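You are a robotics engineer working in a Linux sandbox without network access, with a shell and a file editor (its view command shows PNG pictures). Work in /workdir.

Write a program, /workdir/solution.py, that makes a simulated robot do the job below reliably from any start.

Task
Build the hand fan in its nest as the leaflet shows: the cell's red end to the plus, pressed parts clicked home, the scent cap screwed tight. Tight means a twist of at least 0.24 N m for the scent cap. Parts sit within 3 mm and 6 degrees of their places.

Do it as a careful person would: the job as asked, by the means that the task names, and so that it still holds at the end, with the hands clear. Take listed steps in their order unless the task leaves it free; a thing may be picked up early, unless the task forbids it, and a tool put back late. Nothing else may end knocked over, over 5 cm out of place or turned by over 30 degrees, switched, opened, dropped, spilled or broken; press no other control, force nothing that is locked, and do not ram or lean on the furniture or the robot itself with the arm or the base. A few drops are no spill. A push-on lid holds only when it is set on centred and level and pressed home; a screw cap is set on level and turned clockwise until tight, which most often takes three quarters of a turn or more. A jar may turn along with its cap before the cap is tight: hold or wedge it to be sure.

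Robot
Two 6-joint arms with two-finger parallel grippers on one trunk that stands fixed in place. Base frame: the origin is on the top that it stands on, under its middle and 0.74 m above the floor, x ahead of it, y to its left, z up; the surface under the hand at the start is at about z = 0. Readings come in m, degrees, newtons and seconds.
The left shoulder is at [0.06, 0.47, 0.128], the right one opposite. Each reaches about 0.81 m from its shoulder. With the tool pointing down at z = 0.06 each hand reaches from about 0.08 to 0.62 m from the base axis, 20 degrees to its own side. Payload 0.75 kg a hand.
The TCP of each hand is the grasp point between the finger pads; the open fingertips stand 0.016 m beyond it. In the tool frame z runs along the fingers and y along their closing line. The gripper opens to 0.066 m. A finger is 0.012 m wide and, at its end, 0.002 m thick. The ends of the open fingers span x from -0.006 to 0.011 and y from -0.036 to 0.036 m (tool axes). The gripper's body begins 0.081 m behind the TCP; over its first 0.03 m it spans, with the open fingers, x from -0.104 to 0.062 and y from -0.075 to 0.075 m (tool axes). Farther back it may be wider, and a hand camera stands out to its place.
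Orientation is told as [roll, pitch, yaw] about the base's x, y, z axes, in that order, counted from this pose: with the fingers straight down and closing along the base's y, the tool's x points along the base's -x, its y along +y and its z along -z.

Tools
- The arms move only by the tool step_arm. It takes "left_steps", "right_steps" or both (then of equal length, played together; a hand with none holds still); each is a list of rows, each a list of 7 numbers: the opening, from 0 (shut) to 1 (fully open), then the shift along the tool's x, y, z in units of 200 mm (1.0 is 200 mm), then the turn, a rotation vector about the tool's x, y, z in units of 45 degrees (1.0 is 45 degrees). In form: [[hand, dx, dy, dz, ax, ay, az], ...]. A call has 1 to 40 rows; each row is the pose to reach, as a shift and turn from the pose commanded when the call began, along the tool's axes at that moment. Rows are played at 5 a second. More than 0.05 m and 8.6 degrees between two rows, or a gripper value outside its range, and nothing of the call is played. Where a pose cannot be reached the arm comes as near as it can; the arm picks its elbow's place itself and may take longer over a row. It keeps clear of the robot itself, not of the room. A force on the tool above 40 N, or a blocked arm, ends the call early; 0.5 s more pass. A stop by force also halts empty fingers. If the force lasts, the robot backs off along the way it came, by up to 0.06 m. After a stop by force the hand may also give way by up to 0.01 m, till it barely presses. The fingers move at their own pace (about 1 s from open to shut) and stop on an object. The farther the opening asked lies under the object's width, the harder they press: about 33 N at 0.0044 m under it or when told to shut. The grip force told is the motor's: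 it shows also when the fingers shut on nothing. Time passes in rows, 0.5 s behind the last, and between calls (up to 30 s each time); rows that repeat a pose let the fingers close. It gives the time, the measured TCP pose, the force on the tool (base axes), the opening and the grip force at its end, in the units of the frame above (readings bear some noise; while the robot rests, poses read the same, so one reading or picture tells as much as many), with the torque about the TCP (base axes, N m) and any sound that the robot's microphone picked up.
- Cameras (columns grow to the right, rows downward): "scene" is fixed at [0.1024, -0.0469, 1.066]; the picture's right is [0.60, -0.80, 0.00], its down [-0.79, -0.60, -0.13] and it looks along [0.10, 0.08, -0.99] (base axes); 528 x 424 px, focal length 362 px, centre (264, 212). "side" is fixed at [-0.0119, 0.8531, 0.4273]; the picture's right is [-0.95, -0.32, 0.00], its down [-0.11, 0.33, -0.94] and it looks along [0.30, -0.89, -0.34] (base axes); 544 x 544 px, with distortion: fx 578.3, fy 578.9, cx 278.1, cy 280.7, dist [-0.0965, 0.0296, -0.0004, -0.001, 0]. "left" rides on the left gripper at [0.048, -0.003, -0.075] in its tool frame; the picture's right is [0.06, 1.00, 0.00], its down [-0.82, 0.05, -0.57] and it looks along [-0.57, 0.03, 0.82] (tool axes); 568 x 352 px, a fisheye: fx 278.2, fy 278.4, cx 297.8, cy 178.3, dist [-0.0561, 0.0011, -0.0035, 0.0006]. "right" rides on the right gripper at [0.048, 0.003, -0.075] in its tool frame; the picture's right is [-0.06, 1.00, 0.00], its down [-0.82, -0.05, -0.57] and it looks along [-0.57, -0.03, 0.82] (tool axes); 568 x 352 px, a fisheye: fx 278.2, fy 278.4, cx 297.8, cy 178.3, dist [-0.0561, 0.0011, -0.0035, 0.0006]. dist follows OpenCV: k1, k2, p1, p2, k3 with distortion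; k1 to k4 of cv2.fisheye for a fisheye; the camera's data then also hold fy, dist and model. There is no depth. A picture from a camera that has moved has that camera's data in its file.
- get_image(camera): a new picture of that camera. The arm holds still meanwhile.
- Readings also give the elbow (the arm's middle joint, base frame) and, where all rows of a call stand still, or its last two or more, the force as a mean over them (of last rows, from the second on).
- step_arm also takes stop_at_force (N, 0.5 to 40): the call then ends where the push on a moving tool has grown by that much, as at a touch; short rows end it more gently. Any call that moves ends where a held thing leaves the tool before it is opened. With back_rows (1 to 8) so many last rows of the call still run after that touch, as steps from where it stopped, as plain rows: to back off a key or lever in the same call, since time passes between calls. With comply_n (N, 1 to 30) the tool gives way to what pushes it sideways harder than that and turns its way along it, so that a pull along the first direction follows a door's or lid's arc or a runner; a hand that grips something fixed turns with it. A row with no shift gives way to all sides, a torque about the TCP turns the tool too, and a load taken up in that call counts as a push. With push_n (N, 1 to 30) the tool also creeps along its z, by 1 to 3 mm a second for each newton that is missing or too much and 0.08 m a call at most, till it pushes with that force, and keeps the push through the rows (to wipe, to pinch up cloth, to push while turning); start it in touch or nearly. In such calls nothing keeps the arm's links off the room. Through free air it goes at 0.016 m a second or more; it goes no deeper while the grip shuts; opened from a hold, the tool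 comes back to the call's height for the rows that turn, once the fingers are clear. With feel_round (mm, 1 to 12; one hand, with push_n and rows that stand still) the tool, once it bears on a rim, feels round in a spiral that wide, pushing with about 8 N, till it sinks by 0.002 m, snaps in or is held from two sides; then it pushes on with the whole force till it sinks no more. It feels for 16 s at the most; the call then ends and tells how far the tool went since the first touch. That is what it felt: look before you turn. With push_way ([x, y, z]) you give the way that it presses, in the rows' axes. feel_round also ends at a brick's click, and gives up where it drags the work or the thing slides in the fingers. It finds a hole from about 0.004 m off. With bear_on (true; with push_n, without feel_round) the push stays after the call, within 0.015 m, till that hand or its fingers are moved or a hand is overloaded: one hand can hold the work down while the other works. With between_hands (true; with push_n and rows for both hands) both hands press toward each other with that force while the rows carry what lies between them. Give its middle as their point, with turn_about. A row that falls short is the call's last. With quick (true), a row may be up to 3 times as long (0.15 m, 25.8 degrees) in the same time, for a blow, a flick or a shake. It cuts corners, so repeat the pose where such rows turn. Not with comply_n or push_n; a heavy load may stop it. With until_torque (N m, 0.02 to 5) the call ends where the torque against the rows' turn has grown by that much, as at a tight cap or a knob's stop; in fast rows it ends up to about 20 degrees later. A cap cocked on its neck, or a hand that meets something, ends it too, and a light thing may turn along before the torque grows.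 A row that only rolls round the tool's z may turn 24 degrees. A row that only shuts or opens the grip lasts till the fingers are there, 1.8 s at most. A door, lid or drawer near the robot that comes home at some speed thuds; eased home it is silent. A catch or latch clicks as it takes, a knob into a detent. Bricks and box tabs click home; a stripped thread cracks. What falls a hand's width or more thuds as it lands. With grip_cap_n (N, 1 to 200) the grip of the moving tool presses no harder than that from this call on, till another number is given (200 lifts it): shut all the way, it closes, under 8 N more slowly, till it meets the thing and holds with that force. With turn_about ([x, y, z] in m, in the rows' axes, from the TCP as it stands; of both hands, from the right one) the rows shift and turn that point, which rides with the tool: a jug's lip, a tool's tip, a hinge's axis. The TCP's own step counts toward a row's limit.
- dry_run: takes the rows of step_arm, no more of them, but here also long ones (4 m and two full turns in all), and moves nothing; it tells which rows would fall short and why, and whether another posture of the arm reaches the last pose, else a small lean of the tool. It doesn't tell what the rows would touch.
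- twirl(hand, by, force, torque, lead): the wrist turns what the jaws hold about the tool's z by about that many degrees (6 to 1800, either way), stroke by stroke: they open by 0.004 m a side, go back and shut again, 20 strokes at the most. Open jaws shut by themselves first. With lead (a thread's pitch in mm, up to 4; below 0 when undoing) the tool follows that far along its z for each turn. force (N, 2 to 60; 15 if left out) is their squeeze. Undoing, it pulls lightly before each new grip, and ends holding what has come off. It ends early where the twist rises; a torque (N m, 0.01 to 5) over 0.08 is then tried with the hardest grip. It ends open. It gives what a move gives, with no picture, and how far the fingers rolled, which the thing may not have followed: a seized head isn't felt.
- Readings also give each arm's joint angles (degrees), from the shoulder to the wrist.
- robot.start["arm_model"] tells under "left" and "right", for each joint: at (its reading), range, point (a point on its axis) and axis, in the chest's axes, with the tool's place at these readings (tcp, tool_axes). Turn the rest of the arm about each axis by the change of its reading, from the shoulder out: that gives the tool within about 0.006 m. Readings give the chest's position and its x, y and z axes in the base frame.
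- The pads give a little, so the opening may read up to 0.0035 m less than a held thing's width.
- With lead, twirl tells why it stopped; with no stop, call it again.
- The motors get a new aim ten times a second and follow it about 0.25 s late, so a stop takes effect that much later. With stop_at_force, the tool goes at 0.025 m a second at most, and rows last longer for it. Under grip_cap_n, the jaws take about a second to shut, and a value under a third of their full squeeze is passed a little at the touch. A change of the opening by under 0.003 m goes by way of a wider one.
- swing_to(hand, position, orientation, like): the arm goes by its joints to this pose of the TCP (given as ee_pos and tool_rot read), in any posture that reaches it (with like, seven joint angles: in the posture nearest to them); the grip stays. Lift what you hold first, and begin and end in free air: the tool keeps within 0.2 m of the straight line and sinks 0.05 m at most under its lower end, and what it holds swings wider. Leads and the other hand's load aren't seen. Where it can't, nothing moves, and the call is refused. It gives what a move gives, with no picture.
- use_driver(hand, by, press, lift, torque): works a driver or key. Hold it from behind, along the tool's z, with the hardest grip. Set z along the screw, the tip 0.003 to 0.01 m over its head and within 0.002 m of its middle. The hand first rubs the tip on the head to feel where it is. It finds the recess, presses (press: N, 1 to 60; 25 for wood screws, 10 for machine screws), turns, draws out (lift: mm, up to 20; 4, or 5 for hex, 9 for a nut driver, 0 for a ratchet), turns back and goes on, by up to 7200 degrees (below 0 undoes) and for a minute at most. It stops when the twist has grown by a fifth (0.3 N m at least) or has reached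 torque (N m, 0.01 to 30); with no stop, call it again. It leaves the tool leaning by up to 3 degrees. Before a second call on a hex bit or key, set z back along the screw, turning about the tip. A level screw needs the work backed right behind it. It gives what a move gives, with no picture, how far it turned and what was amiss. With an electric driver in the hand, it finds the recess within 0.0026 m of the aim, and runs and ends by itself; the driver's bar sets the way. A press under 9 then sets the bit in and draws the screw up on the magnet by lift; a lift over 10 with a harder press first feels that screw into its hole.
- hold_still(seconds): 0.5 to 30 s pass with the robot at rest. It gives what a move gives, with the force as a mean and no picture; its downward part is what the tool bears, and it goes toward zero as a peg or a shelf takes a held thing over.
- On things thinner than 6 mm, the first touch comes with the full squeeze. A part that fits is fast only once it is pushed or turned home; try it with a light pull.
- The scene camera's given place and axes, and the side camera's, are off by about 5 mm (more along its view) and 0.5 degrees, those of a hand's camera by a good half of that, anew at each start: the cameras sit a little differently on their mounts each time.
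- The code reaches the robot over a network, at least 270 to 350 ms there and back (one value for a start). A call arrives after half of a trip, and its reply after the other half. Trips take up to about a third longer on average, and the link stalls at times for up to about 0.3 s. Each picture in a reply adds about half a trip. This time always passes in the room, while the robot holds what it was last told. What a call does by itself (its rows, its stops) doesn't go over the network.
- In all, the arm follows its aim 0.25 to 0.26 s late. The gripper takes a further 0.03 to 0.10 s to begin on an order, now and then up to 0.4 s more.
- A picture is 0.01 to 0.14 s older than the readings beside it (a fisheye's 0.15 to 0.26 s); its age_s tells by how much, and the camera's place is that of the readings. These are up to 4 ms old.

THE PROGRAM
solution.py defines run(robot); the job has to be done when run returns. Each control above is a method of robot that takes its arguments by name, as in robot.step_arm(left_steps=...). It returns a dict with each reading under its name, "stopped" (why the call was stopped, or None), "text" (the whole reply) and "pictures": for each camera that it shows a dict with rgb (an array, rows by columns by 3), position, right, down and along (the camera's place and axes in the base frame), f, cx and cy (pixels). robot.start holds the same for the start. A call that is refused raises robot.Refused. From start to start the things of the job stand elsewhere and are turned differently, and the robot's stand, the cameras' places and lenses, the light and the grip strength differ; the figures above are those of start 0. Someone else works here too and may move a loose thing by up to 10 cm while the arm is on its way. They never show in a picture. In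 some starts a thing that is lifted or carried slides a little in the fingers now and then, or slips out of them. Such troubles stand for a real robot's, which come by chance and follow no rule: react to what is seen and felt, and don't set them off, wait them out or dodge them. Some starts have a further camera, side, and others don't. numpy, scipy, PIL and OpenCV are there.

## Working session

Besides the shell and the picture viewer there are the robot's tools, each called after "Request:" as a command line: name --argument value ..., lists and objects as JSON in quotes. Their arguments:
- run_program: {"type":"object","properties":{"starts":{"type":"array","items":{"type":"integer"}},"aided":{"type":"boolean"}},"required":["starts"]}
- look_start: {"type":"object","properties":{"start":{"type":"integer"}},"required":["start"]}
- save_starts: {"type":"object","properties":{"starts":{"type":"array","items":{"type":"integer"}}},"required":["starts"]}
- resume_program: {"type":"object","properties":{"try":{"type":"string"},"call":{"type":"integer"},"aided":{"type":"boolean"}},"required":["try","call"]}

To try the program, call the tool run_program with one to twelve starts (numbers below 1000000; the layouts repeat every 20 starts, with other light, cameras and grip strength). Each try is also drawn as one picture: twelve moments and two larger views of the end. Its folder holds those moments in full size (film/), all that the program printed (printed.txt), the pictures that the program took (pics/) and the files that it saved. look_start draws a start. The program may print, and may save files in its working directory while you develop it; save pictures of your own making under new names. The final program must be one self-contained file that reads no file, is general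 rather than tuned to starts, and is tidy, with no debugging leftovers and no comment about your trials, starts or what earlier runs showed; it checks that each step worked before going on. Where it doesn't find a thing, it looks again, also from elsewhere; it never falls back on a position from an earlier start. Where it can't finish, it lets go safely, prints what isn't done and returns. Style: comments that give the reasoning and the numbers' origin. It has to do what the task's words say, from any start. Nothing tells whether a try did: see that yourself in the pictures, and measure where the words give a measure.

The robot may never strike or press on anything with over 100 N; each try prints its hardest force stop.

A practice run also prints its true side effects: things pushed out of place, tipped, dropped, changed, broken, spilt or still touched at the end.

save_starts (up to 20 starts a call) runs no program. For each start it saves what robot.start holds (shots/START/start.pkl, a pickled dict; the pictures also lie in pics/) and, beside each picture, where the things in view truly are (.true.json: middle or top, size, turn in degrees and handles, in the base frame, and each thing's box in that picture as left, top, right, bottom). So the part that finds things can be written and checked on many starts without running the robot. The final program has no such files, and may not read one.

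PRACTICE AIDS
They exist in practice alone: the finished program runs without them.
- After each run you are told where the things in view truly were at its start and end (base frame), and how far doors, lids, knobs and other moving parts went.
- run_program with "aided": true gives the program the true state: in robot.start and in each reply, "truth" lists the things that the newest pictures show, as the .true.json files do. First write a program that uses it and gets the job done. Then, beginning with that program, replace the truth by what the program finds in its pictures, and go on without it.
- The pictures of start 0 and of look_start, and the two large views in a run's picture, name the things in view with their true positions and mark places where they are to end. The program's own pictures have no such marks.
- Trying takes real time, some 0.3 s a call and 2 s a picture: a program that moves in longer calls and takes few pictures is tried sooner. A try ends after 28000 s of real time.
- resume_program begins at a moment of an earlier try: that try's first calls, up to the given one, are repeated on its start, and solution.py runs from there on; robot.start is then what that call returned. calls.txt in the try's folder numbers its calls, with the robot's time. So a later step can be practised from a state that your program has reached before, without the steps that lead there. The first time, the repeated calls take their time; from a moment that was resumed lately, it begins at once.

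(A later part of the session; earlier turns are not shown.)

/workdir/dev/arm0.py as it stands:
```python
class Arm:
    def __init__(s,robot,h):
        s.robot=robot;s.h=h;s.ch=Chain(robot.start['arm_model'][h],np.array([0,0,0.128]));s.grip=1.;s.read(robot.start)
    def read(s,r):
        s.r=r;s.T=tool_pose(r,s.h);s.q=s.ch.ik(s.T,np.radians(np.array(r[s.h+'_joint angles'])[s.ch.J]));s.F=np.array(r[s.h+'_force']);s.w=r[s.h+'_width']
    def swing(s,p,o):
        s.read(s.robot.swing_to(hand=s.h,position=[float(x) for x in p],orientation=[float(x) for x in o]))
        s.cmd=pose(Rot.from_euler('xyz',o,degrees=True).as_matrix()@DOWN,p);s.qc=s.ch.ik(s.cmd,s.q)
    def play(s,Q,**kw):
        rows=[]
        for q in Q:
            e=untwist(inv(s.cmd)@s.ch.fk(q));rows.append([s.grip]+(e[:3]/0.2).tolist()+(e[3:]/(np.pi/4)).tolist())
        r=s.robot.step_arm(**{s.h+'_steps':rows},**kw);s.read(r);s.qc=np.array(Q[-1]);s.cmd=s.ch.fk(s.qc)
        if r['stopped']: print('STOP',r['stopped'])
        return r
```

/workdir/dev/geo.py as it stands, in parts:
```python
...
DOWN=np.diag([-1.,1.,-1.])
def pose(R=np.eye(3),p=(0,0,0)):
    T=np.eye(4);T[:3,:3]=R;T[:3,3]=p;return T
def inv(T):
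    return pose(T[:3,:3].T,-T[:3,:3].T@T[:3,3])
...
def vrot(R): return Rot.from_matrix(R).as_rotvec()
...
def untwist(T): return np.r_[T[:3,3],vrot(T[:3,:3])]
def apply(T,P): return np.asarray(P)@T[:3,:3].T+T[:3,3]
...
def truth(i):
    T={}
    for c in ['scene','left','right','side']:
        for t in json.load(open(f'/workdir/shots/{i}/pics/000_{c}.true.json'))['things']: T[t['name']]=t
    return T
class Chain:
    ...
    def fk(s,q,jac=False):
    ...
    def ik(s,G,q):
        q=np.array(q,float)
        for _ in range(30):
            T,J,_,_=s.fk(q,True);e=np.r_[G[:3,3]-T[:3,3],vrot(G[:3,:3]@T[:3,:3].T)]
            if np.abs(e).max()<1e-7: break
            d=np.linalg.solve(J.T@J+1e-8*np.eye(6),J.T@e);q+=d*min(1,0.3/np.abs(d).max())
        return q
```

View /workdir/tmp/b.png

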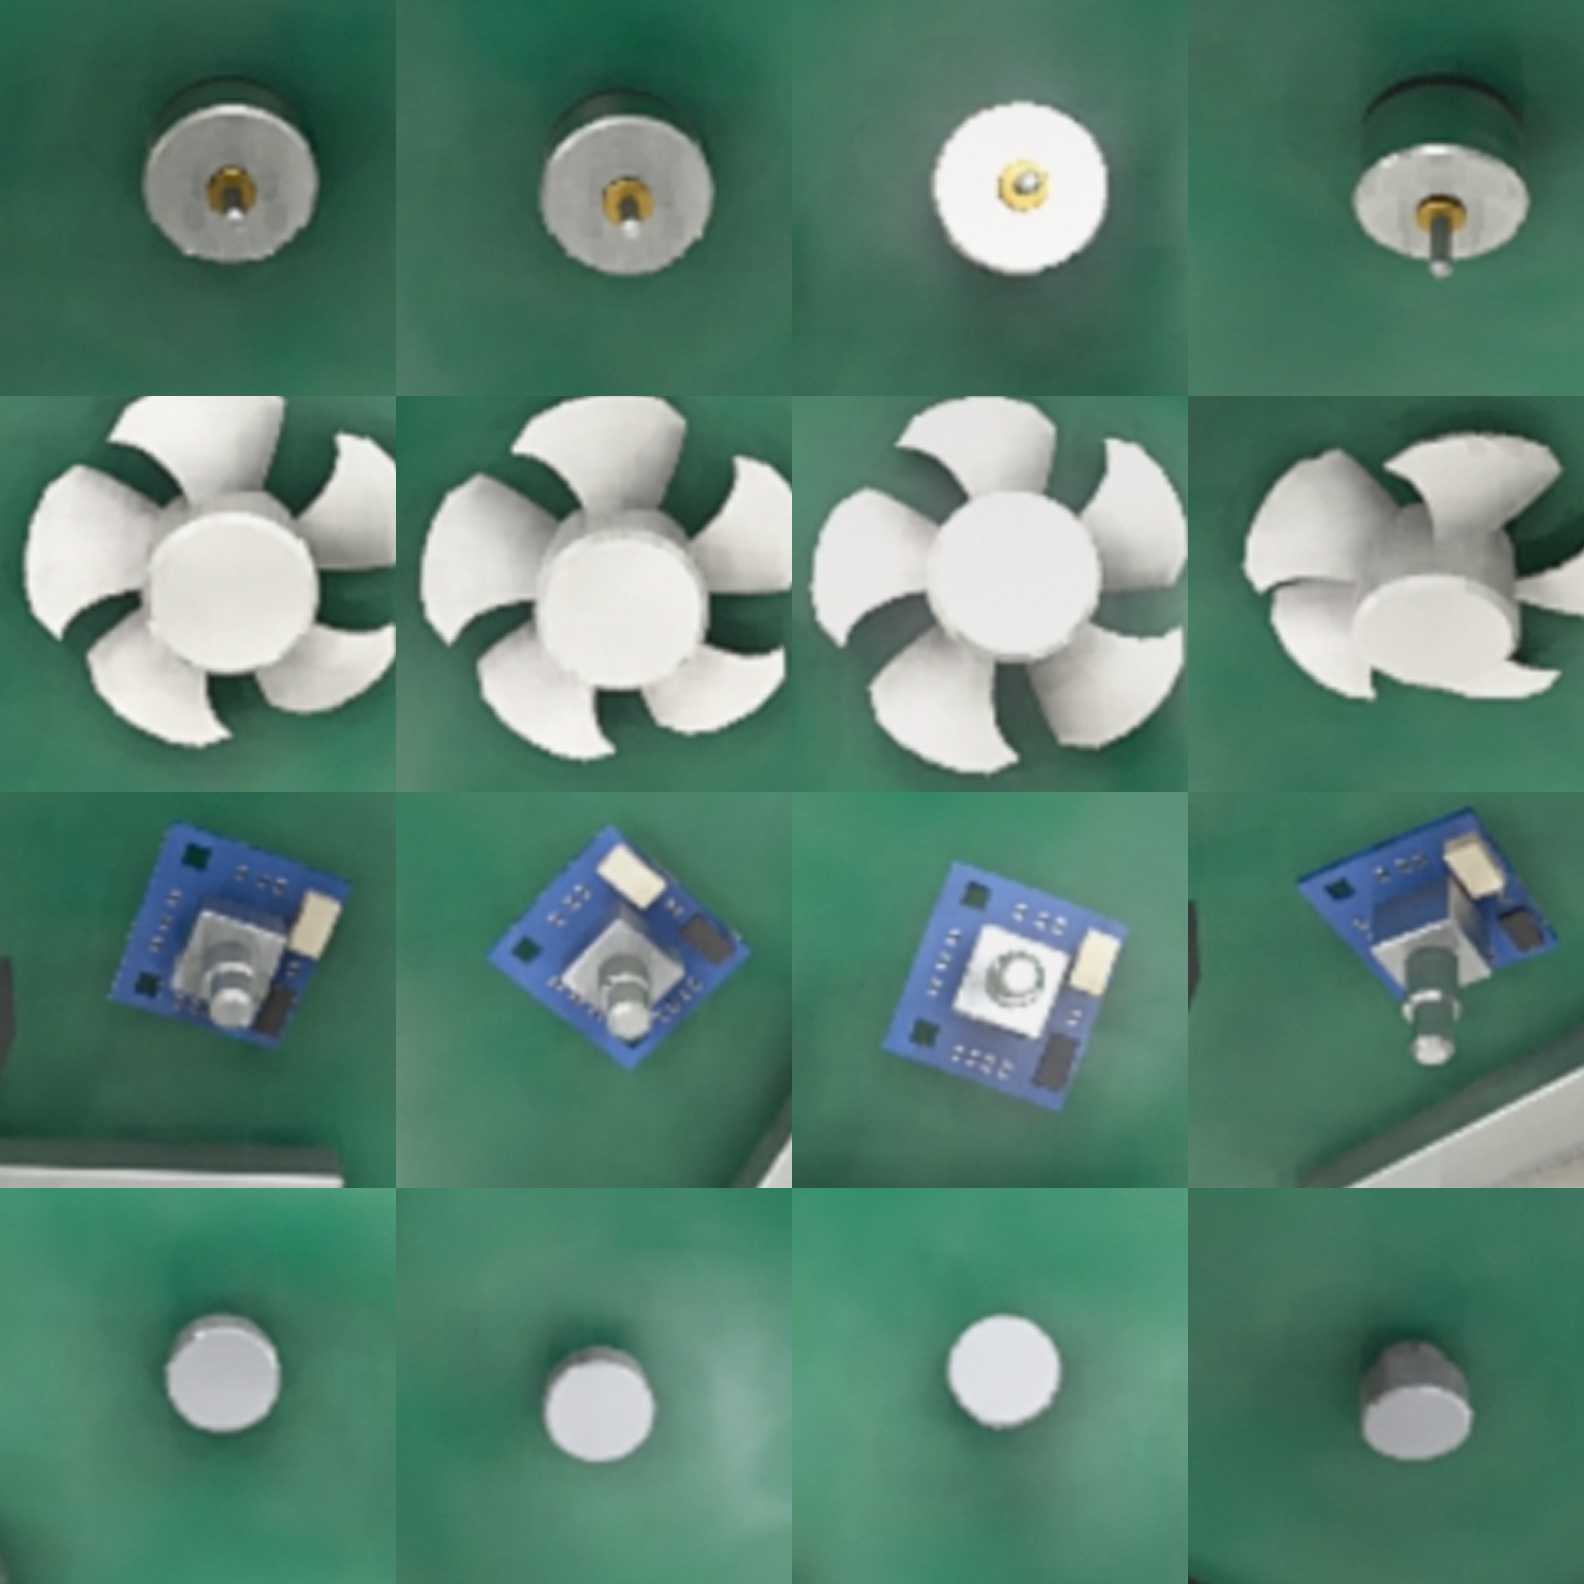

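View /workdir/tmp/a.png

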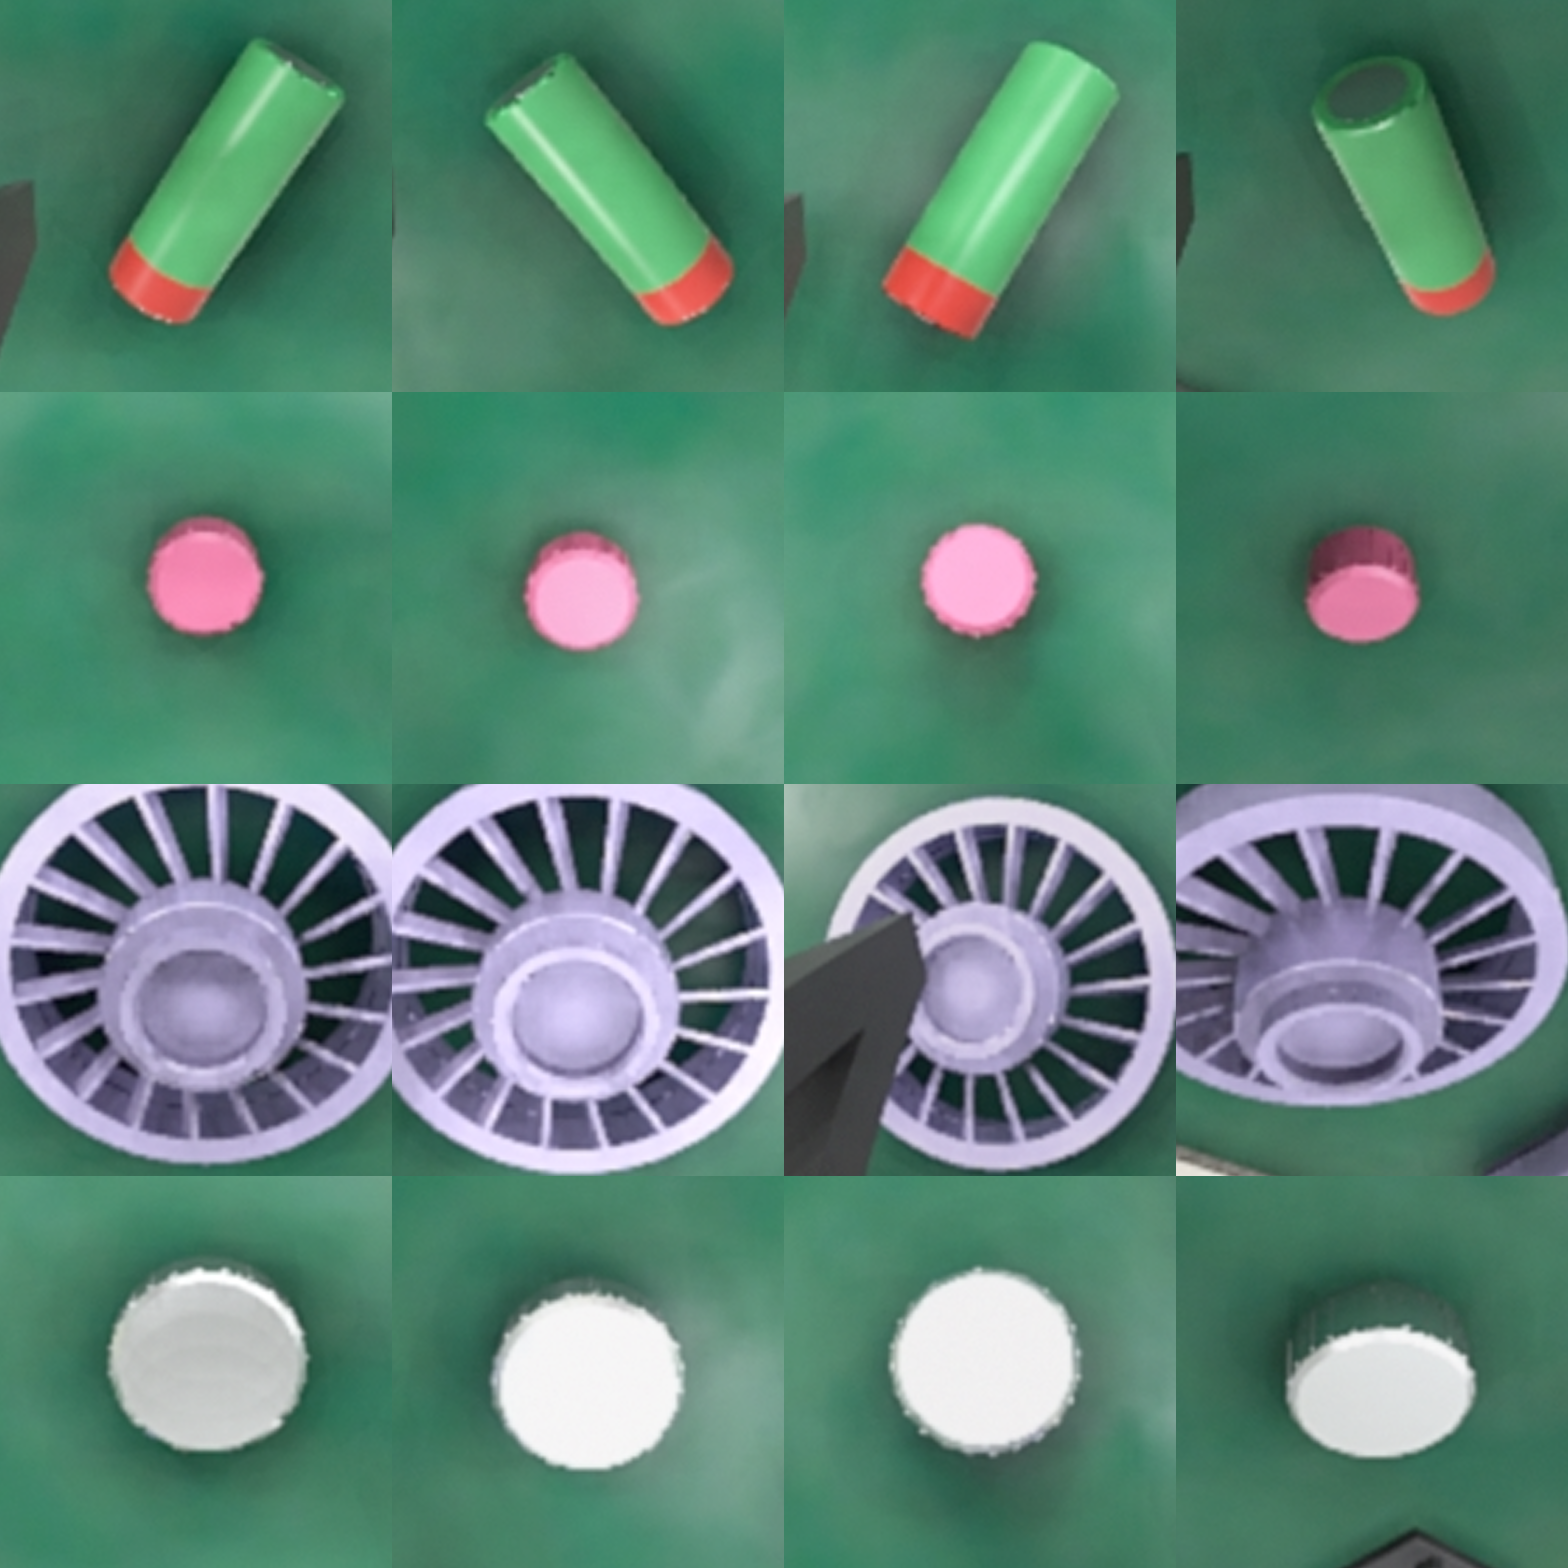

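```bash
cd /workdir; python3 -c "
import pickle,numpy as np
np.set_printoptions(suppress=True,linewidth=200,precision=2)
L=pickle.load(open('runs/006_start9/log.pkl','rb'))
q0=L[0][1]
for i,(t,qc,q,F,tq,tm,ja) in enumerate(L):
    if i==27: q0=qc
    print(t,np.degrees(qc-q0)[0].round(2),np.degrees(qc-q),F.round(1),tq,ja[[0,1,3,4,5,6]])
"; python3 -c "
import pickle
s=pickle.load(open('/workdir/shots/0/start.pkl','rb'));print(s['arm_model']);print(s.keys())"
```

```text
tri 0.0 [ 0.25 -0.42 -0.21 -0.15  0.08  0.39] [1.8 1.1 3. ] [-0.06  0.03  0.12] [59.4 26.7 79.6  0.2 74.2 59.2]
tri 2.0 [ 0.13 -1.81 -0.16  0.44  0.44  0.22] [5.6 9.2 0.2] [ 0.04 -0.11  0.09] [61.5 26.2 81.4  1.6 76.  61.3]
tri 1.75 [-0.13 -1.51 -0.41  0.15 -0.01 -0.03] [ 2.2  2.5 -2.3] [ 0.06 -0.12  0.  ] [61.5 26.1 81.5  1.6 76.2 61.4]
tri 1.5 [-0.38 -1.25 -0.61  0.03 -0.12 -0.32] [ 0.   0.4 -0.9] [-0.06  0.08 -0.11] [61.5 26.1 81.5  1.5 76.  61.4]
tri 1.25 [-0.29 -1.06 -0.8  -0.07 -0.2  -0.28] [-3.2 -3.5 -2. ] [-0.02  0.12 -0.09] [61.2 26.1 81.4  1.4 75.8 61.1]
tri 1.0 [-0.34 -0.81 -0.78 -0.19 -0.1  -0.28] [-1.9 -3.4 -1. ] [-0.01  0.12 -0.1 ] [61.  26.1 81.2  1.3 75.4 60.8]
tri 0.75 [-0.35 -0.51 -0.99 -0.11 -0.15 -0.28] [-5.3 -6.8 -1.2] [ 0.01  0.04 -0.07] [60.8 26.1 81.1  0.8 75.3 60.7]
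tri 0.5 [-0.42 -0.43 -0.9  -0.   -0.17 -0.36] [-4.  -6.6 -0.2] [-0.08  0.07 -0.1 ] [60.6 26.2 80.7  0.5 75.1 60.5]
tri 0.25 [-0.2  -0.72 -0.48 -0.19 -0.64 -0.26] [-5.1 -8.  -0.7] [ 0.07  0.04 -0.08] [60.1 26.7 80.1  0.5 75.2 60.1]
tri 0.0 [-0.33 -0.7  -0.53 -0.07 -0.66 -0.5 ] [-4.8 -8.  -0.8] [-0.05  0.08 -0.07] [60.  26.9 80.   0.1 75.  60.1]
tri -0.25 [-0.23 -0.51 -0.75 -0.36 -0.2  -0.39] [-4.8 -6.5  0.2] [-0.02  0.13 -0.07] [59.6 27.  79.9  0.1 74.3 59.7]
tri -0.5 [-0.33 -0.34 -0.92 -0.2  -0.11 -0.11] [-5.2 -5.9 -0.2] [-0.04  0.08 -0.12] [59.5 27.1 79.8 -0.2 73.9 59.1]
tri -1.0 [-0.17 -0.49 -0.8  -0.39 -0.29  0.06] [-5.4 -8.2 -0.4] [-0.05  0.08 -0.11] [58.8 27.7 79.2 -0.6 73.7 58.6]
tri -0.75 [ 0.13 -0.7  -0.57 -0.15  0.17  0.36] [0.7 0.9 1.5] [-0.03  0.05  0.05] [58.8 27.8 79.2 -0.6 73.5 58.6]
tri -0.5 [ 0.29 -0.99 -0.32  0.1  -0.12  0.42] [ 0.5 -0.5 -0.3] [0.03 0.02 0.1 ] [58.9 27.8 79.2 -0.6 74.  58.7]
tri -0.25 [ 0.34 -1.22 -0.13  0.22 -0.03  0.51] [4.7 3.8 0.3] [ 0.01 -0.14  0.08] [59.1 27.8 79.2 -0.4 74.2 58.8]
tri 0.0 [ 0.36 -1.46  0.14  0.2  -0.19  0.11] [4.2 6.9 0. ] [ 0.05 -0.13  0.08] [59.3 27.7 79.2 -0.2 74.6 59.4]
tri 0.25 [ 0.19 -1.65 -0.16  0.47  0.1   0.04] [6.  9.1 0.3] [-0.03 -0.04  0.12] [59.7 27.7 79.7 -0.2 74.6 59.8]
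tri 0.5 [ 0.26 -1.81 -0.05  0.26  0.15  0.15] [ 5.9  8.  -1.4] [ 0.01 -0.08  0.09] [59.9 27.6 79.9  0.3 74.7 60. ]
tri 0.75 [ 0.27 -1.71 -0.25  0.23  0.35  0.14] [ 5.8  9.  -1.2] [ 0.   -0.08  0.1 ] [60.1 27.3 80.4  0.6 74.8 60.1]
tri 1.0 [ 0.39 -1.62 -0.42  0.11  0.48  0.37] [ 6.   8.8 -0.9] [ 0.02 -0.08  0.13] [60.3 26.9 80.8  0.9 74.9 60.3]
tri 1.25 [ 0.3  -1.79 -0.21  0.21 -0.28  0.24] [ 2.3  2.8 -1.9] [ 0.04 -0.07  0.09] [60.6 26.8 80.8  1.1 75.9 60.5]
tri 1.35 [ 0.34 -1.86 -0.14  0.25 -0.1   0.29] [ 4.3  7.1 -0.6] [-0.1  0.   0.1] [60.7 26.8 80.8  1.1 75.8 60.6]
tri 1.45 [ 0.24 -1.93 -0.05  0.34 -0.01  0.2 ] [ 5.4  7.5 -1.3] [ 0.02 -0.05  0.1 ] [60.9 26.8 80.8  1.1 75.8 60.8]
hold 1.45 [ 0.22 -1.9  -0.07  0.35 -0.02  0.27] [ 4.9  7.3 -1.9] [ 0.01 -0.08  0.1 ] [60.9 26.7 80.9  1.1 75.8 60.8]
hold 1.45 [ 0.19 -1.84 -0.12  0.34 -0.04  0.25] [ 4.1  6.3 -1.2] [ 0.03 -0.03  0.12] [60.9 26.7 80.9  1.1 75.8 60.9]
hold 1.45 [ 0.07 -1.72 -0.19  0.43 -0.03  0.11] [ 3.5  5.4 -1.7] [0.02 0.   0.09] [61.  26.6 81.   1.1 75.9 60.9]
tri 0.0 [-0.14 -0.82 -0.05 -0.17 -0.02 -0.15] [ 2.5  5.6 -0.7] [-0.08  0.06 -0.12] [ 55.2 -11.8 135.8   0.2  56.9  15.1]
tri 2.0 [ 0.37 -0.7  -0.18  0.07  0.35  0.29] [ 3.9  3.9 -0.8] [ 0.02 -0.08  0.14] [ 56.7 -13.9 137.9   1.9  58.5  16.7]
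tri 1.75 [ 0.03 -0.44 -0.47  0.01 -0.03 -0.04] [ 1.2 -0.3 -0.9] [-0.02  0.07 -0.02] [ 56.7 -13.9 137.9   1.8  58.7  16.7]
tri 1.5 [-0.26 -0.37 -0.65 -0.15 -0.3  -0.17] [-4.4 -4.5 -1.4] [-0.06  0.07 -0.1 ] [ 56.7 -13.7 137.9   1.7  58.7  16.5]
tri 1.25 [-0.37 -0.18 -0.87 -0.15  0.16 -0.21] [-1.6 -1.3 -1.2] [-0.04  0.12 -0.03] [ 56.6 -13.6 137.8   1.4  58.   16.4]
tri 1.0 [-0.39  0.01 -0.93  0.01 -0.14 -0.45] [-4.3 -4.2 -2. ] [ 0.08  0.   -0.13] [ 56.3 -13.5 137.6   1.   58.1  16.3]
tri 0.75 [-0.22 -0.31 -0.78 -0.28 -0.41 -0.26] [-4.6 -3.5  0.1] [-0.05  0.1  -0.1 ] [ 56.  -13.  137.2   1.   58.   15.9]
tri 0.5 [-0.3  -0.1  -1.01 -0.22 -0.09 -0.51] [-3.2 -3.4 -0.3] [-0.02  0.1  -0.11] [ 55.8 -12.9 137.2   0.8  57.5  15.9]
tri 0.25 [-0.39 -0.51 -0.74 -0.21 -0.26 -0.13] [-3.9 -3.  -0.4] [-0.07  0.07 -0.12] [ 55.7 -12.3 136.7   0.5  57.4  15.4]
tri 0.0 [-0.34 -0.22 -0.97 -0.23  0.1  -0.11] [-2.6 -0.6 -1.4] [-0.03  0.08 -0.11] [ 55.4 -12.3 136.7   0.2  56.8  15.1]
tri -0.25 [-0.24 -0.07 -1.05 -0.44 -0.12 -0.03] [-3.8 -3.9 -0.3] [ 0.02  0.08 -0.1 ] [ 55.  -12.2 136.5   0.2  56.8  14.8]
tri -0.5 [-0.38 -0.1  -0.86  0.02 -0.27 -0.27] [-3.4 -4.3 -0.3] [-0.01  0.1   0.06] [ 54.9 -11.9 136.1  -0.5  56.6  14.7]
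tri -1.0 [-0.21  0.12 -1.08 -0.3  -0.19 -0.21] [-4.3 -3.2 -0.9] [-0.04  0.09 -0.14] [ 54.2 -11.7 135.8  -0.7  56.1  14.2]
tri -0.75 [-0.   -0.16 -0.82  0.04 -0.03 -0.04] [-3.6 -3.3 -1.1] [ 0.06 -0.08 -0.05] [ 54.2 -11.7 135.8  -0.8  56.2  14.2]
tri -0.5 [ 0.12 -0.35 -0.56  0.26  0.05 -0.  ] [2.6 0.8 0. ] [-0.07  0.01  0.1 ] [ 54.4 -11.7 135.7  -0.7  56.4  14.4]
tri -0.25 [ 0.34 -0.48 -0.36  0.13  0.2   0.23] [ 3.8  2.8 -1. ] [ 0.05 -0.01  0.06] [ 54.4 -11.8 135.8  -0.4  56.4  14.5]
tri 0.0 [ 0.27 -0.73 -0.12  0.16 -0.22  0.09] [ 2.1  2.4 -0.6] [ 0.03 -0.09  0.  ] [ 54.7 -11.8 135.8  -0.1  57.1  14.8]
tri 0.25 [ 0.17 -0.75 -0.05  0.43  0.07  0.17] [ 4.9  3.9 -1.4] [ 0.04 -0.04  0.11] [ 55.1 -12.1 136.   -0.1  57.1  15. ]
tri 0.5 [ 0.31 -0.83  0.14  0.25 -0.31  0.05] [ 4.3  4.6 -0.9] [-0.01 -0.14  0.11] [ 55.2 -12.2 136.1   0.2  57.6  15.4]
tri 0.75 [ 0.04 -0.6  -0.17  0.37  0.05 -0.15] [4.2 3.9 0.4] [-0.04 -0.02  0.06] [ 55.7 -12.7 136.6   0.4  57.6  15.9]
tri 1.0 [ 0.32 -0.85  0.    0.14  0.08  0.09] [ 2.9  3.4 -0.4] [ 0.02 -0.1   0.05] [ 55.7 -12.7 136.7   0.9  57.7  15.9]
tri 1.25 [ 0.23 -0.82 -0.16  0.35  0.37  0.22] [ 5.5  3.8 -0.8] [ 0.03 -0.06  0.13] [ 56.  -13.  137.1   0.9  57.8  16. ]
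tri 1.35 [ 0.29 -0.76 -0.12  0.13 -0.18  0.24] [ 2.   0.7 -1.6] [ 0.02 -0.06  0.03] [ 56.1 -13.1 137.1   1.2  58.5  16.1]
tri 1.45 [ 0.32 -0.83 -0.05  0.23 -0.08  0.38] [ 3.6  2.5 -2.1] [ 0.08 -0.09  0.1 ] [ 56.2 -13.1 137.1   1.2  58.5  16.1]
hold 1.45 [ 0.31 -0.87 -0.01  0.2  -0.17  0.38] [ 2.9  3.1 -1.9] [ 0.03 -0.11  0.1 ] [ 56.2 -13.1 137.2   1.2  58.5  16.1]
hold 1.45 [ 0.12 -0.79 -0.09  0.22 -0.08  0.18] [3.7 3.3 0.7] [-0.07  0.    0.12] [ 56.3 -13.2 137.2   1.2  58.4  16.1]
hold 1.45 [ 0.05 -0.73 -0.19  0.22 -0.04  0.2 ] [2.9 1.4 0.2] [-0.07  0.02  0.09] [ 56.3 -13.2 137.3   1.2  58.4  16.2]
press -0.0 [ 0.06 -0.1  -0.02 -0.36 -0.12  0.49] [-0.3  1.2  3. ] [-0.07  0.01 -0.03] [ 55.   -7.5 139.    0.3  48.8  14.5]
press -0.0 [ 0.08 -0.17  0.03 -0.4  -0.2   0.54] [-0.2  1.4  2.9] [-0.09  0.03  0.02] [ 55.   -6.8 139.3   0.3  47.8  14.5]
press -0.0 [ 0.04 -0.05  0.03 -0.37 -0.22  0.49] [0.3 0.9 4.3] [-0.06  0.01 -0.02] [ 55.   -6.2 139.7   0.4  46.9  14.5]
press -0.0 [ 0.03 -0.12  0.   -0.24 -0.15  0.4 ] [0.5 0.8 3.7] [-0.04  0.12 -0.02] [ 54.9  -5.5 140.    0.3  45.9  14.5]
press -0.0 [ 0.03 -0.14 -0.    0.1   0.02  0.26] [-0.3  1.5  3.8] [-0.08  0.09  0.01] [ 55.   -4.9 140.3   0.   44.7  14.6]
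press -0.0 [ 0.    0.19  0.14  0.1  -0.45  0.23] [ 0.1 -0.6 15.2] [-0.14  0.18  0.03] [ 55.   -4.5 140.4   0.   44.2  14.6]
press -0.0 [ 0.06  0.92  0.38 -0.04 -1.4   0.39] [-2.1 -4.3 28.7] [-0.37  0.32  0.02] [ 55.   -4.5 140.5   0.   44.2  14.6]
press -0.0 [-0.24  1.72  0.64 -0.14 -2.33  0.16] [-0.8 -0.7  0.3] [ 0.12  0.   -0.1 ] [ 55.2  -4.6 140.5   0.2  44.1  14.6]
{'left': {'at': [51.16, 12.65, 0.0, 75.29, 0.11, 93.29, 50.75], 'range': [[-175.0, 175.0], [-104.0, 70.0], [0.0, 0.0], [2.0, 178.0], [-175.0, 175.0], [-105.0, 126.0], [-175.0, 175.0]], 'point': [[0.06, 0.47, -0.048], [0.06, 0.47, 0.0], [0.06, 0.47, 0.0], [0.1377, 0.3736, 0.2797], [0.263, 0.2179, 0.2869], [0.3257, 0.14, 0.2905], [0.3241, 0.1417, 0.1858]], 'axis': [[0.0, 0.0, -1.0], [0.7789, 0.6272, 0.0], [0.0, 0.0, 0.0], [0.7789, 0.6272, 0.0], [-0.6268, 0.7784, -0.0359], [0.7789, 0.6271, -0.002], [0.0151, -0.0156, 0.9998]], 'slides': [False, False, False, False, False, False, False], 'tcp': [0.3228, 0.1432, 0.0908], 'tool_axes': [[-0.9999, 0.0062, 0.0144], [0.0065, 0.9999, 0.0155], [-0.0143, 0.0155, -0.9998]]}, 'right': {'at': [51.21, 11.93, 0.0, 76.32, 0.09, 93.03, 50.74], 'range': [[-175.0, 175.0], [-104.0, 70.0], [0.0, 0.0], [2.0, 178.0], [-175.0, 175.0], [-105.0, 126.0], [-175.0, 175.0]], 'point': [[0.06, -0.47, -0.048], [0.06, -0.47, 0.0], [0.06, -0.47, 0.0], [0.1354, -0.3762, 0.2812], [0.2606, -0.2204, 0.2873], [0.3232, -0.1425, 0.2904], [0.3216, -0.1443, 0.1857]], 'axis': [[0.0, 0.0, 1.0], [-0.7794, 0.6265, 0.0], [0.0, 0.0, 0.0], [-0.7794, 0.6265, 0.0], [0.6262, 0.7791, 0.0304], [-0.7795, 0.6265, 0.0016], [-0.0154, -0.0165, -0.9997]], 'slides': [False, False, False, False, False, False, False], 'tcp': [0.3202, -0.1458, 0.0907], 'tool_axes': [[-0.9999, -0.0073, 0.0147], [-0.0075, 0.9998, -0.0164], [-0.0146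, -0.0165, -0.9998]]}}
dict_keys(['stopped', 'text', 'time', 'left_ee_pos', 'left_tool_rot', 'left_force', 'left_torque', 'left_width', 'left_grasp_force', 'left_joint angles', 'left_elbow', 'right_ee_pos', 'right_tool_rot', 'right_force', 'right_torque', 'right_width', 'right_grasp_force', 'right_joint angles', 'right_elbow', 'chest position', 'chest axes', 'pictures', 'arm_model'])
```

```bash
cd /workdir; python3 - <<'E'
import sys;sys.path.insert(0,'dev')
from geo import *
for i in (9,11,5,6):
    print(i,{k:(v['centre'][:2],v['yaw']) for k,v in truth(i).items()})
E
cat > dev/exp.py <<'E'
def run(robot):
    np.set_printoptions(suppress=True,linewidth=160)
    A={h:Arm(robot,h) for h in('left','right')};log=[]
    tr={t['name']:t for t in robot.start['truth']}
    print(list(tr))
    def park(h):
        s=1 if h=='left' else -1
        A[h].swing([0.26,0.42*s,0.22],[0,0,0])
    def shot(a,name):
        a.play([a.qc]*1)
        g=robot.get_image(camera=a.h)
        for t in g['truth']: tr[t['name']]=t
        log.append(dict(name=name,hand=a.h,read={k:v for k,v in a.r.items() if k not in('pictures','truth')},pic=g['pictures'][a.h]))
    def view(a,c,yaw,lean,dist,name,dx=0.):
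        R=Rot.from_euler('xyz',[0,lean,yaw],degrees=True).as_matrix()@DOWN
        p=c-R@np.array([dx,0,dist]);G=pose(R,p)
        low=min(apply(G,np.array(x))[2] for x in [(0,.036,.016),(.062,0,-.081),(-.104,0,-.081)])
        G[2,3]+=max(0,0.05-low)
        q=a.ch.ik(G,a.ch.q0)
        if np.abs(untwist(inv(G)@a.ch.fk(q))).max()>1e-4 or q[2]<np.radians(25) or (q<a.ch.lim[:,0]+.1).any() or (q>a.ch.lim[:,1]-.1).any() or q[4]<.3: return
        lf=tr['hand fan leaflet']['centre']
        for x in [(-.104,0,-.081),(-.05,.075,-.081),(-.05,-.075,-.081),(.062,.075,-.081),(.062,-.075,-.081),(0,.036,.016),(0,-.036,.016)]:
            w=apply(G,np.array(x))
            if abs(w[1]-lf[1])<.24 and w[0]>lf[0]-0.0965+w[2]*.727-0.025: return
            if np.hypot(w[0],w[1])<0.07: return
        try:
            T=a.cmd.copy()
            if np.linalg.norm(T[:3,3]-G[:3,3])>0.12 or np.linalg.norm(vrot(T[:3,:3].T@R))>1.0:
                T[2,3]+=0.04;a.play([a.ch.ik(T,a.qc)]*2)
            n=int(max(np.abs(q-a.qc).max()/0.09,3))+1
            a.play([a.qc+(q-a.qc)*(k+1)/n for k in range(n)][:40])
            shot(a,name)
        except robot.Refused as e: print('refused',e)
    park('left');park('right')
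    g=robot.get_image(camera='scene')
    for t in g['truth']: tr[t['name']]=t
    for h in A:
        a=A[h];s=1 if h=='left' else -1
        a.swing([0.28,0.3*s,0.13],[0,0,0])
        for w in (1,.7,.4,.1):
            a.grip=w;a.play([a.qc]*4);shot(a,'fingers')
        a.grip=1;a.play([a.qc]*4)
        nest=np.array(tr['short cell rest']['centre'])+[0.035,0.115,0.01]
        for yaw,lean in ((0,0),(-50,20),(-100,0),(-50,-20),(30,-10)): view(a,nest,yaw*s,lean,0.09,'nest')
        for name in ['front shell','motor','five-blade impeller','power key','speed board','short cell','handle cover','speed wheel','back grille','scent pad','scent cap']:
            if name not in tr: print('missing',name);continue
            c=np.array(tr[name]['centre'])
            if c[1]*s<0: continue
            az=np.degrees(np.arctan2(c[1]-0.47*s,c[0]-0.06))
            cs=[c]
            if name=='front shell':
                y=np.radians(tr[name]['yaw']);u=np.array([-np.sin(y),np.cos(y),0]);cs=[c+0.045*u,c-0.045*u,c]
            for c in cs:
                for yaw,lean in ((-120,-20),(-60,-25),(-60,25),(0,10),(0,-35),(60,-10),(120,-25),(165,-20)):
                    view(a,c,az+yaw,lean,0.035,name,-0.008)
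        if h=='right':
            rng=np.random.default_rng(0);rep=[]
            a.swing([0.25,-0.08,0.12],[0,0,30]);a.swing([0.27,-0.06,0.07],[0,0,30]);q0=a.qc.copy()
            up=a.cmd.copy();up[2,3]+=0.012;d=a.ch.ik(up,q0)-q0;print(np.degrees(d))
            d=np.where(d>=0,1,-1)*np.maximum(np.abs(d),np.radians(1.2))
            for mode in (0,1,2):
                for k in range(8):
                    q=q0+np.radians(rng.uniform(-.2,.2,6))
                    rows=[[q+d*1.3]*3+[q],[q+d*1.3]*3+[q+d*.9,q+d*.6,q+d*.3,q],[q+d*1.3]*3+[q+d*f for f in np.linspace(1.2,0,10)]][mode]
                    a.play(rows);print(mode,np.degrees(a.qc-a.q).round(2),((a.T[:3,3]-a.cmd[:3,3])*1000).round(1));shot(a,'rep%d'%mode);log[-1]['qc']=a.qc.copy()
        park(h)
    pickle.dump((log,tr),open('log.pkl','wb'))
E
cat dev/geo.py dev/arm0.py dev/exp.py > solution.py
```

```text
9 {'front shell': ([0.147, 0.288], -159.0), 'power key': ([0.172, 0.159], 163.0), 'speed board': ([0.425, 0.206], 32.0), 'scent pad': ([0.128, -0.226], 64.0), 'motor': ([0.331, 0.216], -30.0), 'five-blade impeller': ([0.189, 0.045], -148.0), 'short cell': ([0.24, -0.129], 74.0), 'handle cover': ([0.33, -0.175], -93.0), 'speed wheel': ([0.132, -0.057], 111.0), 'back grille': ([0.312, -0.291], 87.0), 'scent cap': ([0.169, -0.358], -110.0), 'hand fan leaflet': ([0.489, -0.06], -90.0), 'short cell rest': ([0.22, -0.175], 0.0), 'three-blade propeller': ([0.284, -0.469], -70.0)}
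11 {'front shell': ([0.272, 0.038], -86.0), 'power key': ([0.299, 0.216], 131.0), 'speed board': ([0.092, 0.101], -153.0), 'scent pad': ([0.349, -0.367], -68.0), 'motor': ([0.409, 0.24], 99.0), 'five-blade impeller': ([0.126, 0.213], 112.0), 'short cell': ([0.077, -0.095], 132.0), 'handle cover': ([0.326, -0.184], -82.0), 'speed wheel': ([0.087, 0.025], 130.0), 'back grille': ([0.262, -0.332], -70.0), 'scent cap': ([0.117, -0.259], 151.0), 'hand fan leaflet': ([0.489, -0.06], -90.0), 'short cell rest': ([0.22, -0.175], 0.0), 'three-blade propeller': ([0.284, -0.469], -70.0)}
5 {'front shell': ([0.381, 0.114], -102.0), 'power key': ([0.467, 0.021], -104.0), 'speed board': ([0.306, 0.357], 100.0), 'scent pad': ([0.259, -0.302], 49.0), 'motor': ([0.402, 0.207], -141.0), 'five-blade impeller': ([0.309, 0.23], 0.0), 'short cell': ([0.386, -0.23], 35.0), 'handle cover': ([0.416, -0.136], -106.0), 'speed wheel': ([0.174, -0.069], 170.0), 'back grille': ([0.263, -0.225], -94.0), 'scent cap': ([0.164, -0.235], 109.0), 'short cell rest': ([0.32, -0.125], 0.0), 'hand fan leaflet': ([0.591, -0.003], -90.0), 'three-blade propeller': ([0.384, -0.419], -70.0)}
6 {'front shell': ([0.255, 0.176], -87.0), 'power key': ([0.268, 0.006], -6.0), 'speed board': ([0.1, 0.146], -95.0), 'scent pad': ([0.38, -0.077], -125.0), 'motor': ([0.434, 0.285], -21.0), 'five-blade impeller': ([0.362, 0.351], 72.0), 'short cell': ([0.342, -0.148], -23.0), 'handle cover': ([0.419, -0.016], 86.0), 'speed wheel': ([0.277, -0.191], 162.0), 'back grille': ([0.199, -0.048], -95.0), 'scent cap': ([0.283, -0.099], 43.0), 'short cell rest': ([0.32, -0.025], 0.0), 'three-blade propeller': ([0.384, -0.319], -70.0), 'speed knob': ([0.28, -0.35], -90.0), 'hand fan leaflet': ([0.589, 0.105], -89.0), 'battery lid': ([0.275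, -0.435], -88.0)}
```

Request:
run_program --starts '[9]' --aided true

```text
start 9: the program ran to its end; ended at 620 s after 387 calls; force stops 3, the hardest at 47 N; side effects: none; picture: runs/007_start9/film.png
truly, at the start (base frame, m): front shell middle [0.147, 0.288, 0.017], turned -159.0 degrees; power key middle [0.172, 0.159, 0.006], turned 163.0 degrees; speed board middle [0.425, 0.206, 0.014], turned 32.0 degrees; scent pad middle [0.128, -0.226, 0.005], turned 64.0 degrees; motor middle [0.331, 0.216, 0.014], turned -30.0 degrees; five-blade impeller middle [0.189, 0.045, 0.008], turned -148.0 degrees; short cell middle [0.24, -0.129, 0.009], turned 74.0 degrees; handle cover middle [0.33, -0.175, 0.01], turned -93.0 degrees; speed wheel middle [0.132, -0.057, 0.006], turned 111.0 degrees; back grille middle [0.312, -0.291, 0.015], turned 87.0 degrees; scent cap middle [0.169, -0.358, 0.007], turned -110.0 degrees; hand fan leaflet middle [0.489, -0.06, 0.133], turned -90.0 degrees; short cell rest middle [0.22, -0.175, 0.004], turned 0.0 degrees; three-blade propeller middle [0.284, -0.469, 0.01], turned -70.0 degrees
truly, at the end (base frame, m): front shell middle [0.261, 0.169, 0.03], turned -51.0 degrees; power key middle [0.158, 0.171, 0.006], turned -50.0 degrees; speed board middle [0.425, 0.206, 0.014], turned 32.0 degrees; scent pad middle [0.128, -0.226, 0.005], turned 64.0 degrees; motor middle [0.331, 0.216, 0.014], turned -30.0 degrees; five-blade impeller middle [0.253, 0.067, 0.008], turned -131.0 degrees; short cell middle [0.24, -0.129, 0.009], turned 74.0 degrees; handle cover middle [0.33, -0.175, 0.01], turned -93.0 degrees; speed wheel middle [0.132, -0.057, 0.006], turned 111.0 degrees; back grille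 middle [0.312, -0.293, 0.015], turned 87.0 degrees; scent cap middle [0.109, -0.354, 0.007], turned -111.0 degrees; three-blade propeller middle [0.284, -0.469, 0.01], turned -70.0 degrees; speed knob middle [0.18, -0.5, 0.007], turned -90.0 degrees; battery lid middle [0.175, -0.585, 0.009], turned -88.0 degrees; back guard middle [0.315, -0.645, 0.022], turned -90.0 degrees; short cell rest middle [0.22, -0.175, 0.004], turned 0.0 degrees
['front shell', 'power key', 'speed board', 'scent pad', 'motor', 'five-blade impeller', 'short cell', 'handle cover', 'speed wheel', 'back grille', 'scent cap', 'hand fan leaflet', 'short cell rest', 'three-blade propeller']
refused row 3 steps farther than a row can; nothing moved
STOP stopped in row 5 (left hand): the force on the tool passed its limit at 45 N (the readings are from after the stop); the commanded pose is now the measured one
STOP stopped in row 11 (left hand): the force on the tool passed its limit at 47 N (the readings are from after the stop); the commanded pose is now the measured one
STOP stopped in row 40 (left hand): the force on the tool passed its limit at 44 N (the readings are from after the stop); the commanded pose is now the measured one
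refused row 1 steps farther than a row can; nothing moved
refused row 3 steps farther than a row can; nothing moved
[ 0.00000014 -0.78605025 -1.15137718 -0.00021008  1.93742764  0.00076407]
0 [-0.33 -0.37 -0.2   0.19  0.06 -0.36] [-2.4 -0.2 -3.9]
0 [-0.2  -0.46 -0.07  0.12 -0.05 -0.42] [-1.5 -0.4 -4. ]
0 [-0.3  -0.57  0.18  0.29 -0.42 -0.47] [-1.8 -0.3 -3.6]
0 [-0.35 -0.4  -0.13  0.33 -0.03 -0.38] [-2.1 -0.3 -3.9]
0 [-0.22 -0.21 -0.24 -0.01 -0.16 -0.13] [-2.5 -1.  -2.8]
0 [-0.12 -0.2  -0.36  0.03 -0.06 -0.26] [-1.9 -1.7 -3.4]
0 [-0.09 -0.4  -0.11  0.07 -0.05 -0.3 ] [-1.  -0.8 -3.7]
0 [-0.25 -0.6   0.15  0.34 -0.23 -0.3 ] [-1.1 -0.2 -4.1]
1 [-0.3  -0.2  -0.39  0.18  0.1  -0.21] [-2.5 -0.9 -3.5]
1 [-0.46 -0.58  0.07  0.36 -0.14 -0.26] [-2.6  0.5 -4.3]
1 [-0.52 -0.65  0.11  0.45 -0.32 -0.56] [-3.   0.2 -4.7]
1 [-0.41 -0.38 -0.14  0.23 -0.02 -0.25] [-2.8  0.  -3.7]
1 [-0.31 -0.28 -0.18  0.27 -0.34 -0.29] [-2.5 -1.5 -3. ]
1 [-0.32 -0.15 -0.58  0.18  0.36 -0.35] [-2.7 -0.9 -4. ]
1 [-0.2  -0.4  -0.32  0.21  0.24 -0.29] [-1.4 -0.7 -4.7]
1 [-0.29 -0.32 -0.34  0.18 -0.01 -0.19] [-2.5 -1.2 -4.2]
2 [-0.29 -0.42 -0.11  0.29 -0.18 -0.21] [-2.  -0.9 -3.9]
2 [-0.49 -0.47 -0.05  0.26 -0.18 -0.32] [-3.4  0.2 -4. ]
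2 [-0.45 -0.4  -0.34  0.24  0.11 -0.41] [-3.4 -0.4 -4.8]
2 [-0.37 -0.5  -0.08  0.16  0.1  -0.46] [-2.4  0.5 -4.4]
2 [-0.39 -0.51  0.05  0.36 -0.28 -0.54] [-2.3 -0.2 -3.8]
2 [-0.48 -0.42 -0.23  0.42 -0.12 -0.7 ] [-3.2 -0.7 -4.5]
2 [-0.34 -0.27 -0.22  0.27 -0.11 -0.22] [-2.5 -0.8 -3.2]
2 [-0.51 -0.46 -0.04  0.52 -0.17 -0.51] [-2.7 -0.  -3.8]
```

```bash
cd /workdir; grep -n -i "stop" runs/007_start9/calls.txt | head -5 | cut -c1-200; python3 - <<'E'
import pickle,numpy as np,cv2
log,tr=pickle.load(open('runs/007_start9/log.pkl','rb'))
ims=[]
for i,l in enumerate(log):
    if l['name'].startswith('rep') or l['name']=='fingers': continue
    im=cv2.resize(l['pic']['rgb'][:,60:520,::-1],None,fx=.32,fy=.32,interpolation=cv2.INTER_AREA);cv2.putText(im,f"{i} {l['name'][:12]}",(2,12),0,.4,(0,255,255),1);ims.append(im)
while len(ims)%11: ims.append(ims[0]*0)
cv2.imwrite('tmp/a.png',np.vstack([np.hstack(ims[i:i+11]) for i in range(0,len(ims),11)]))
print(len(log))
E
```

```text
106
```

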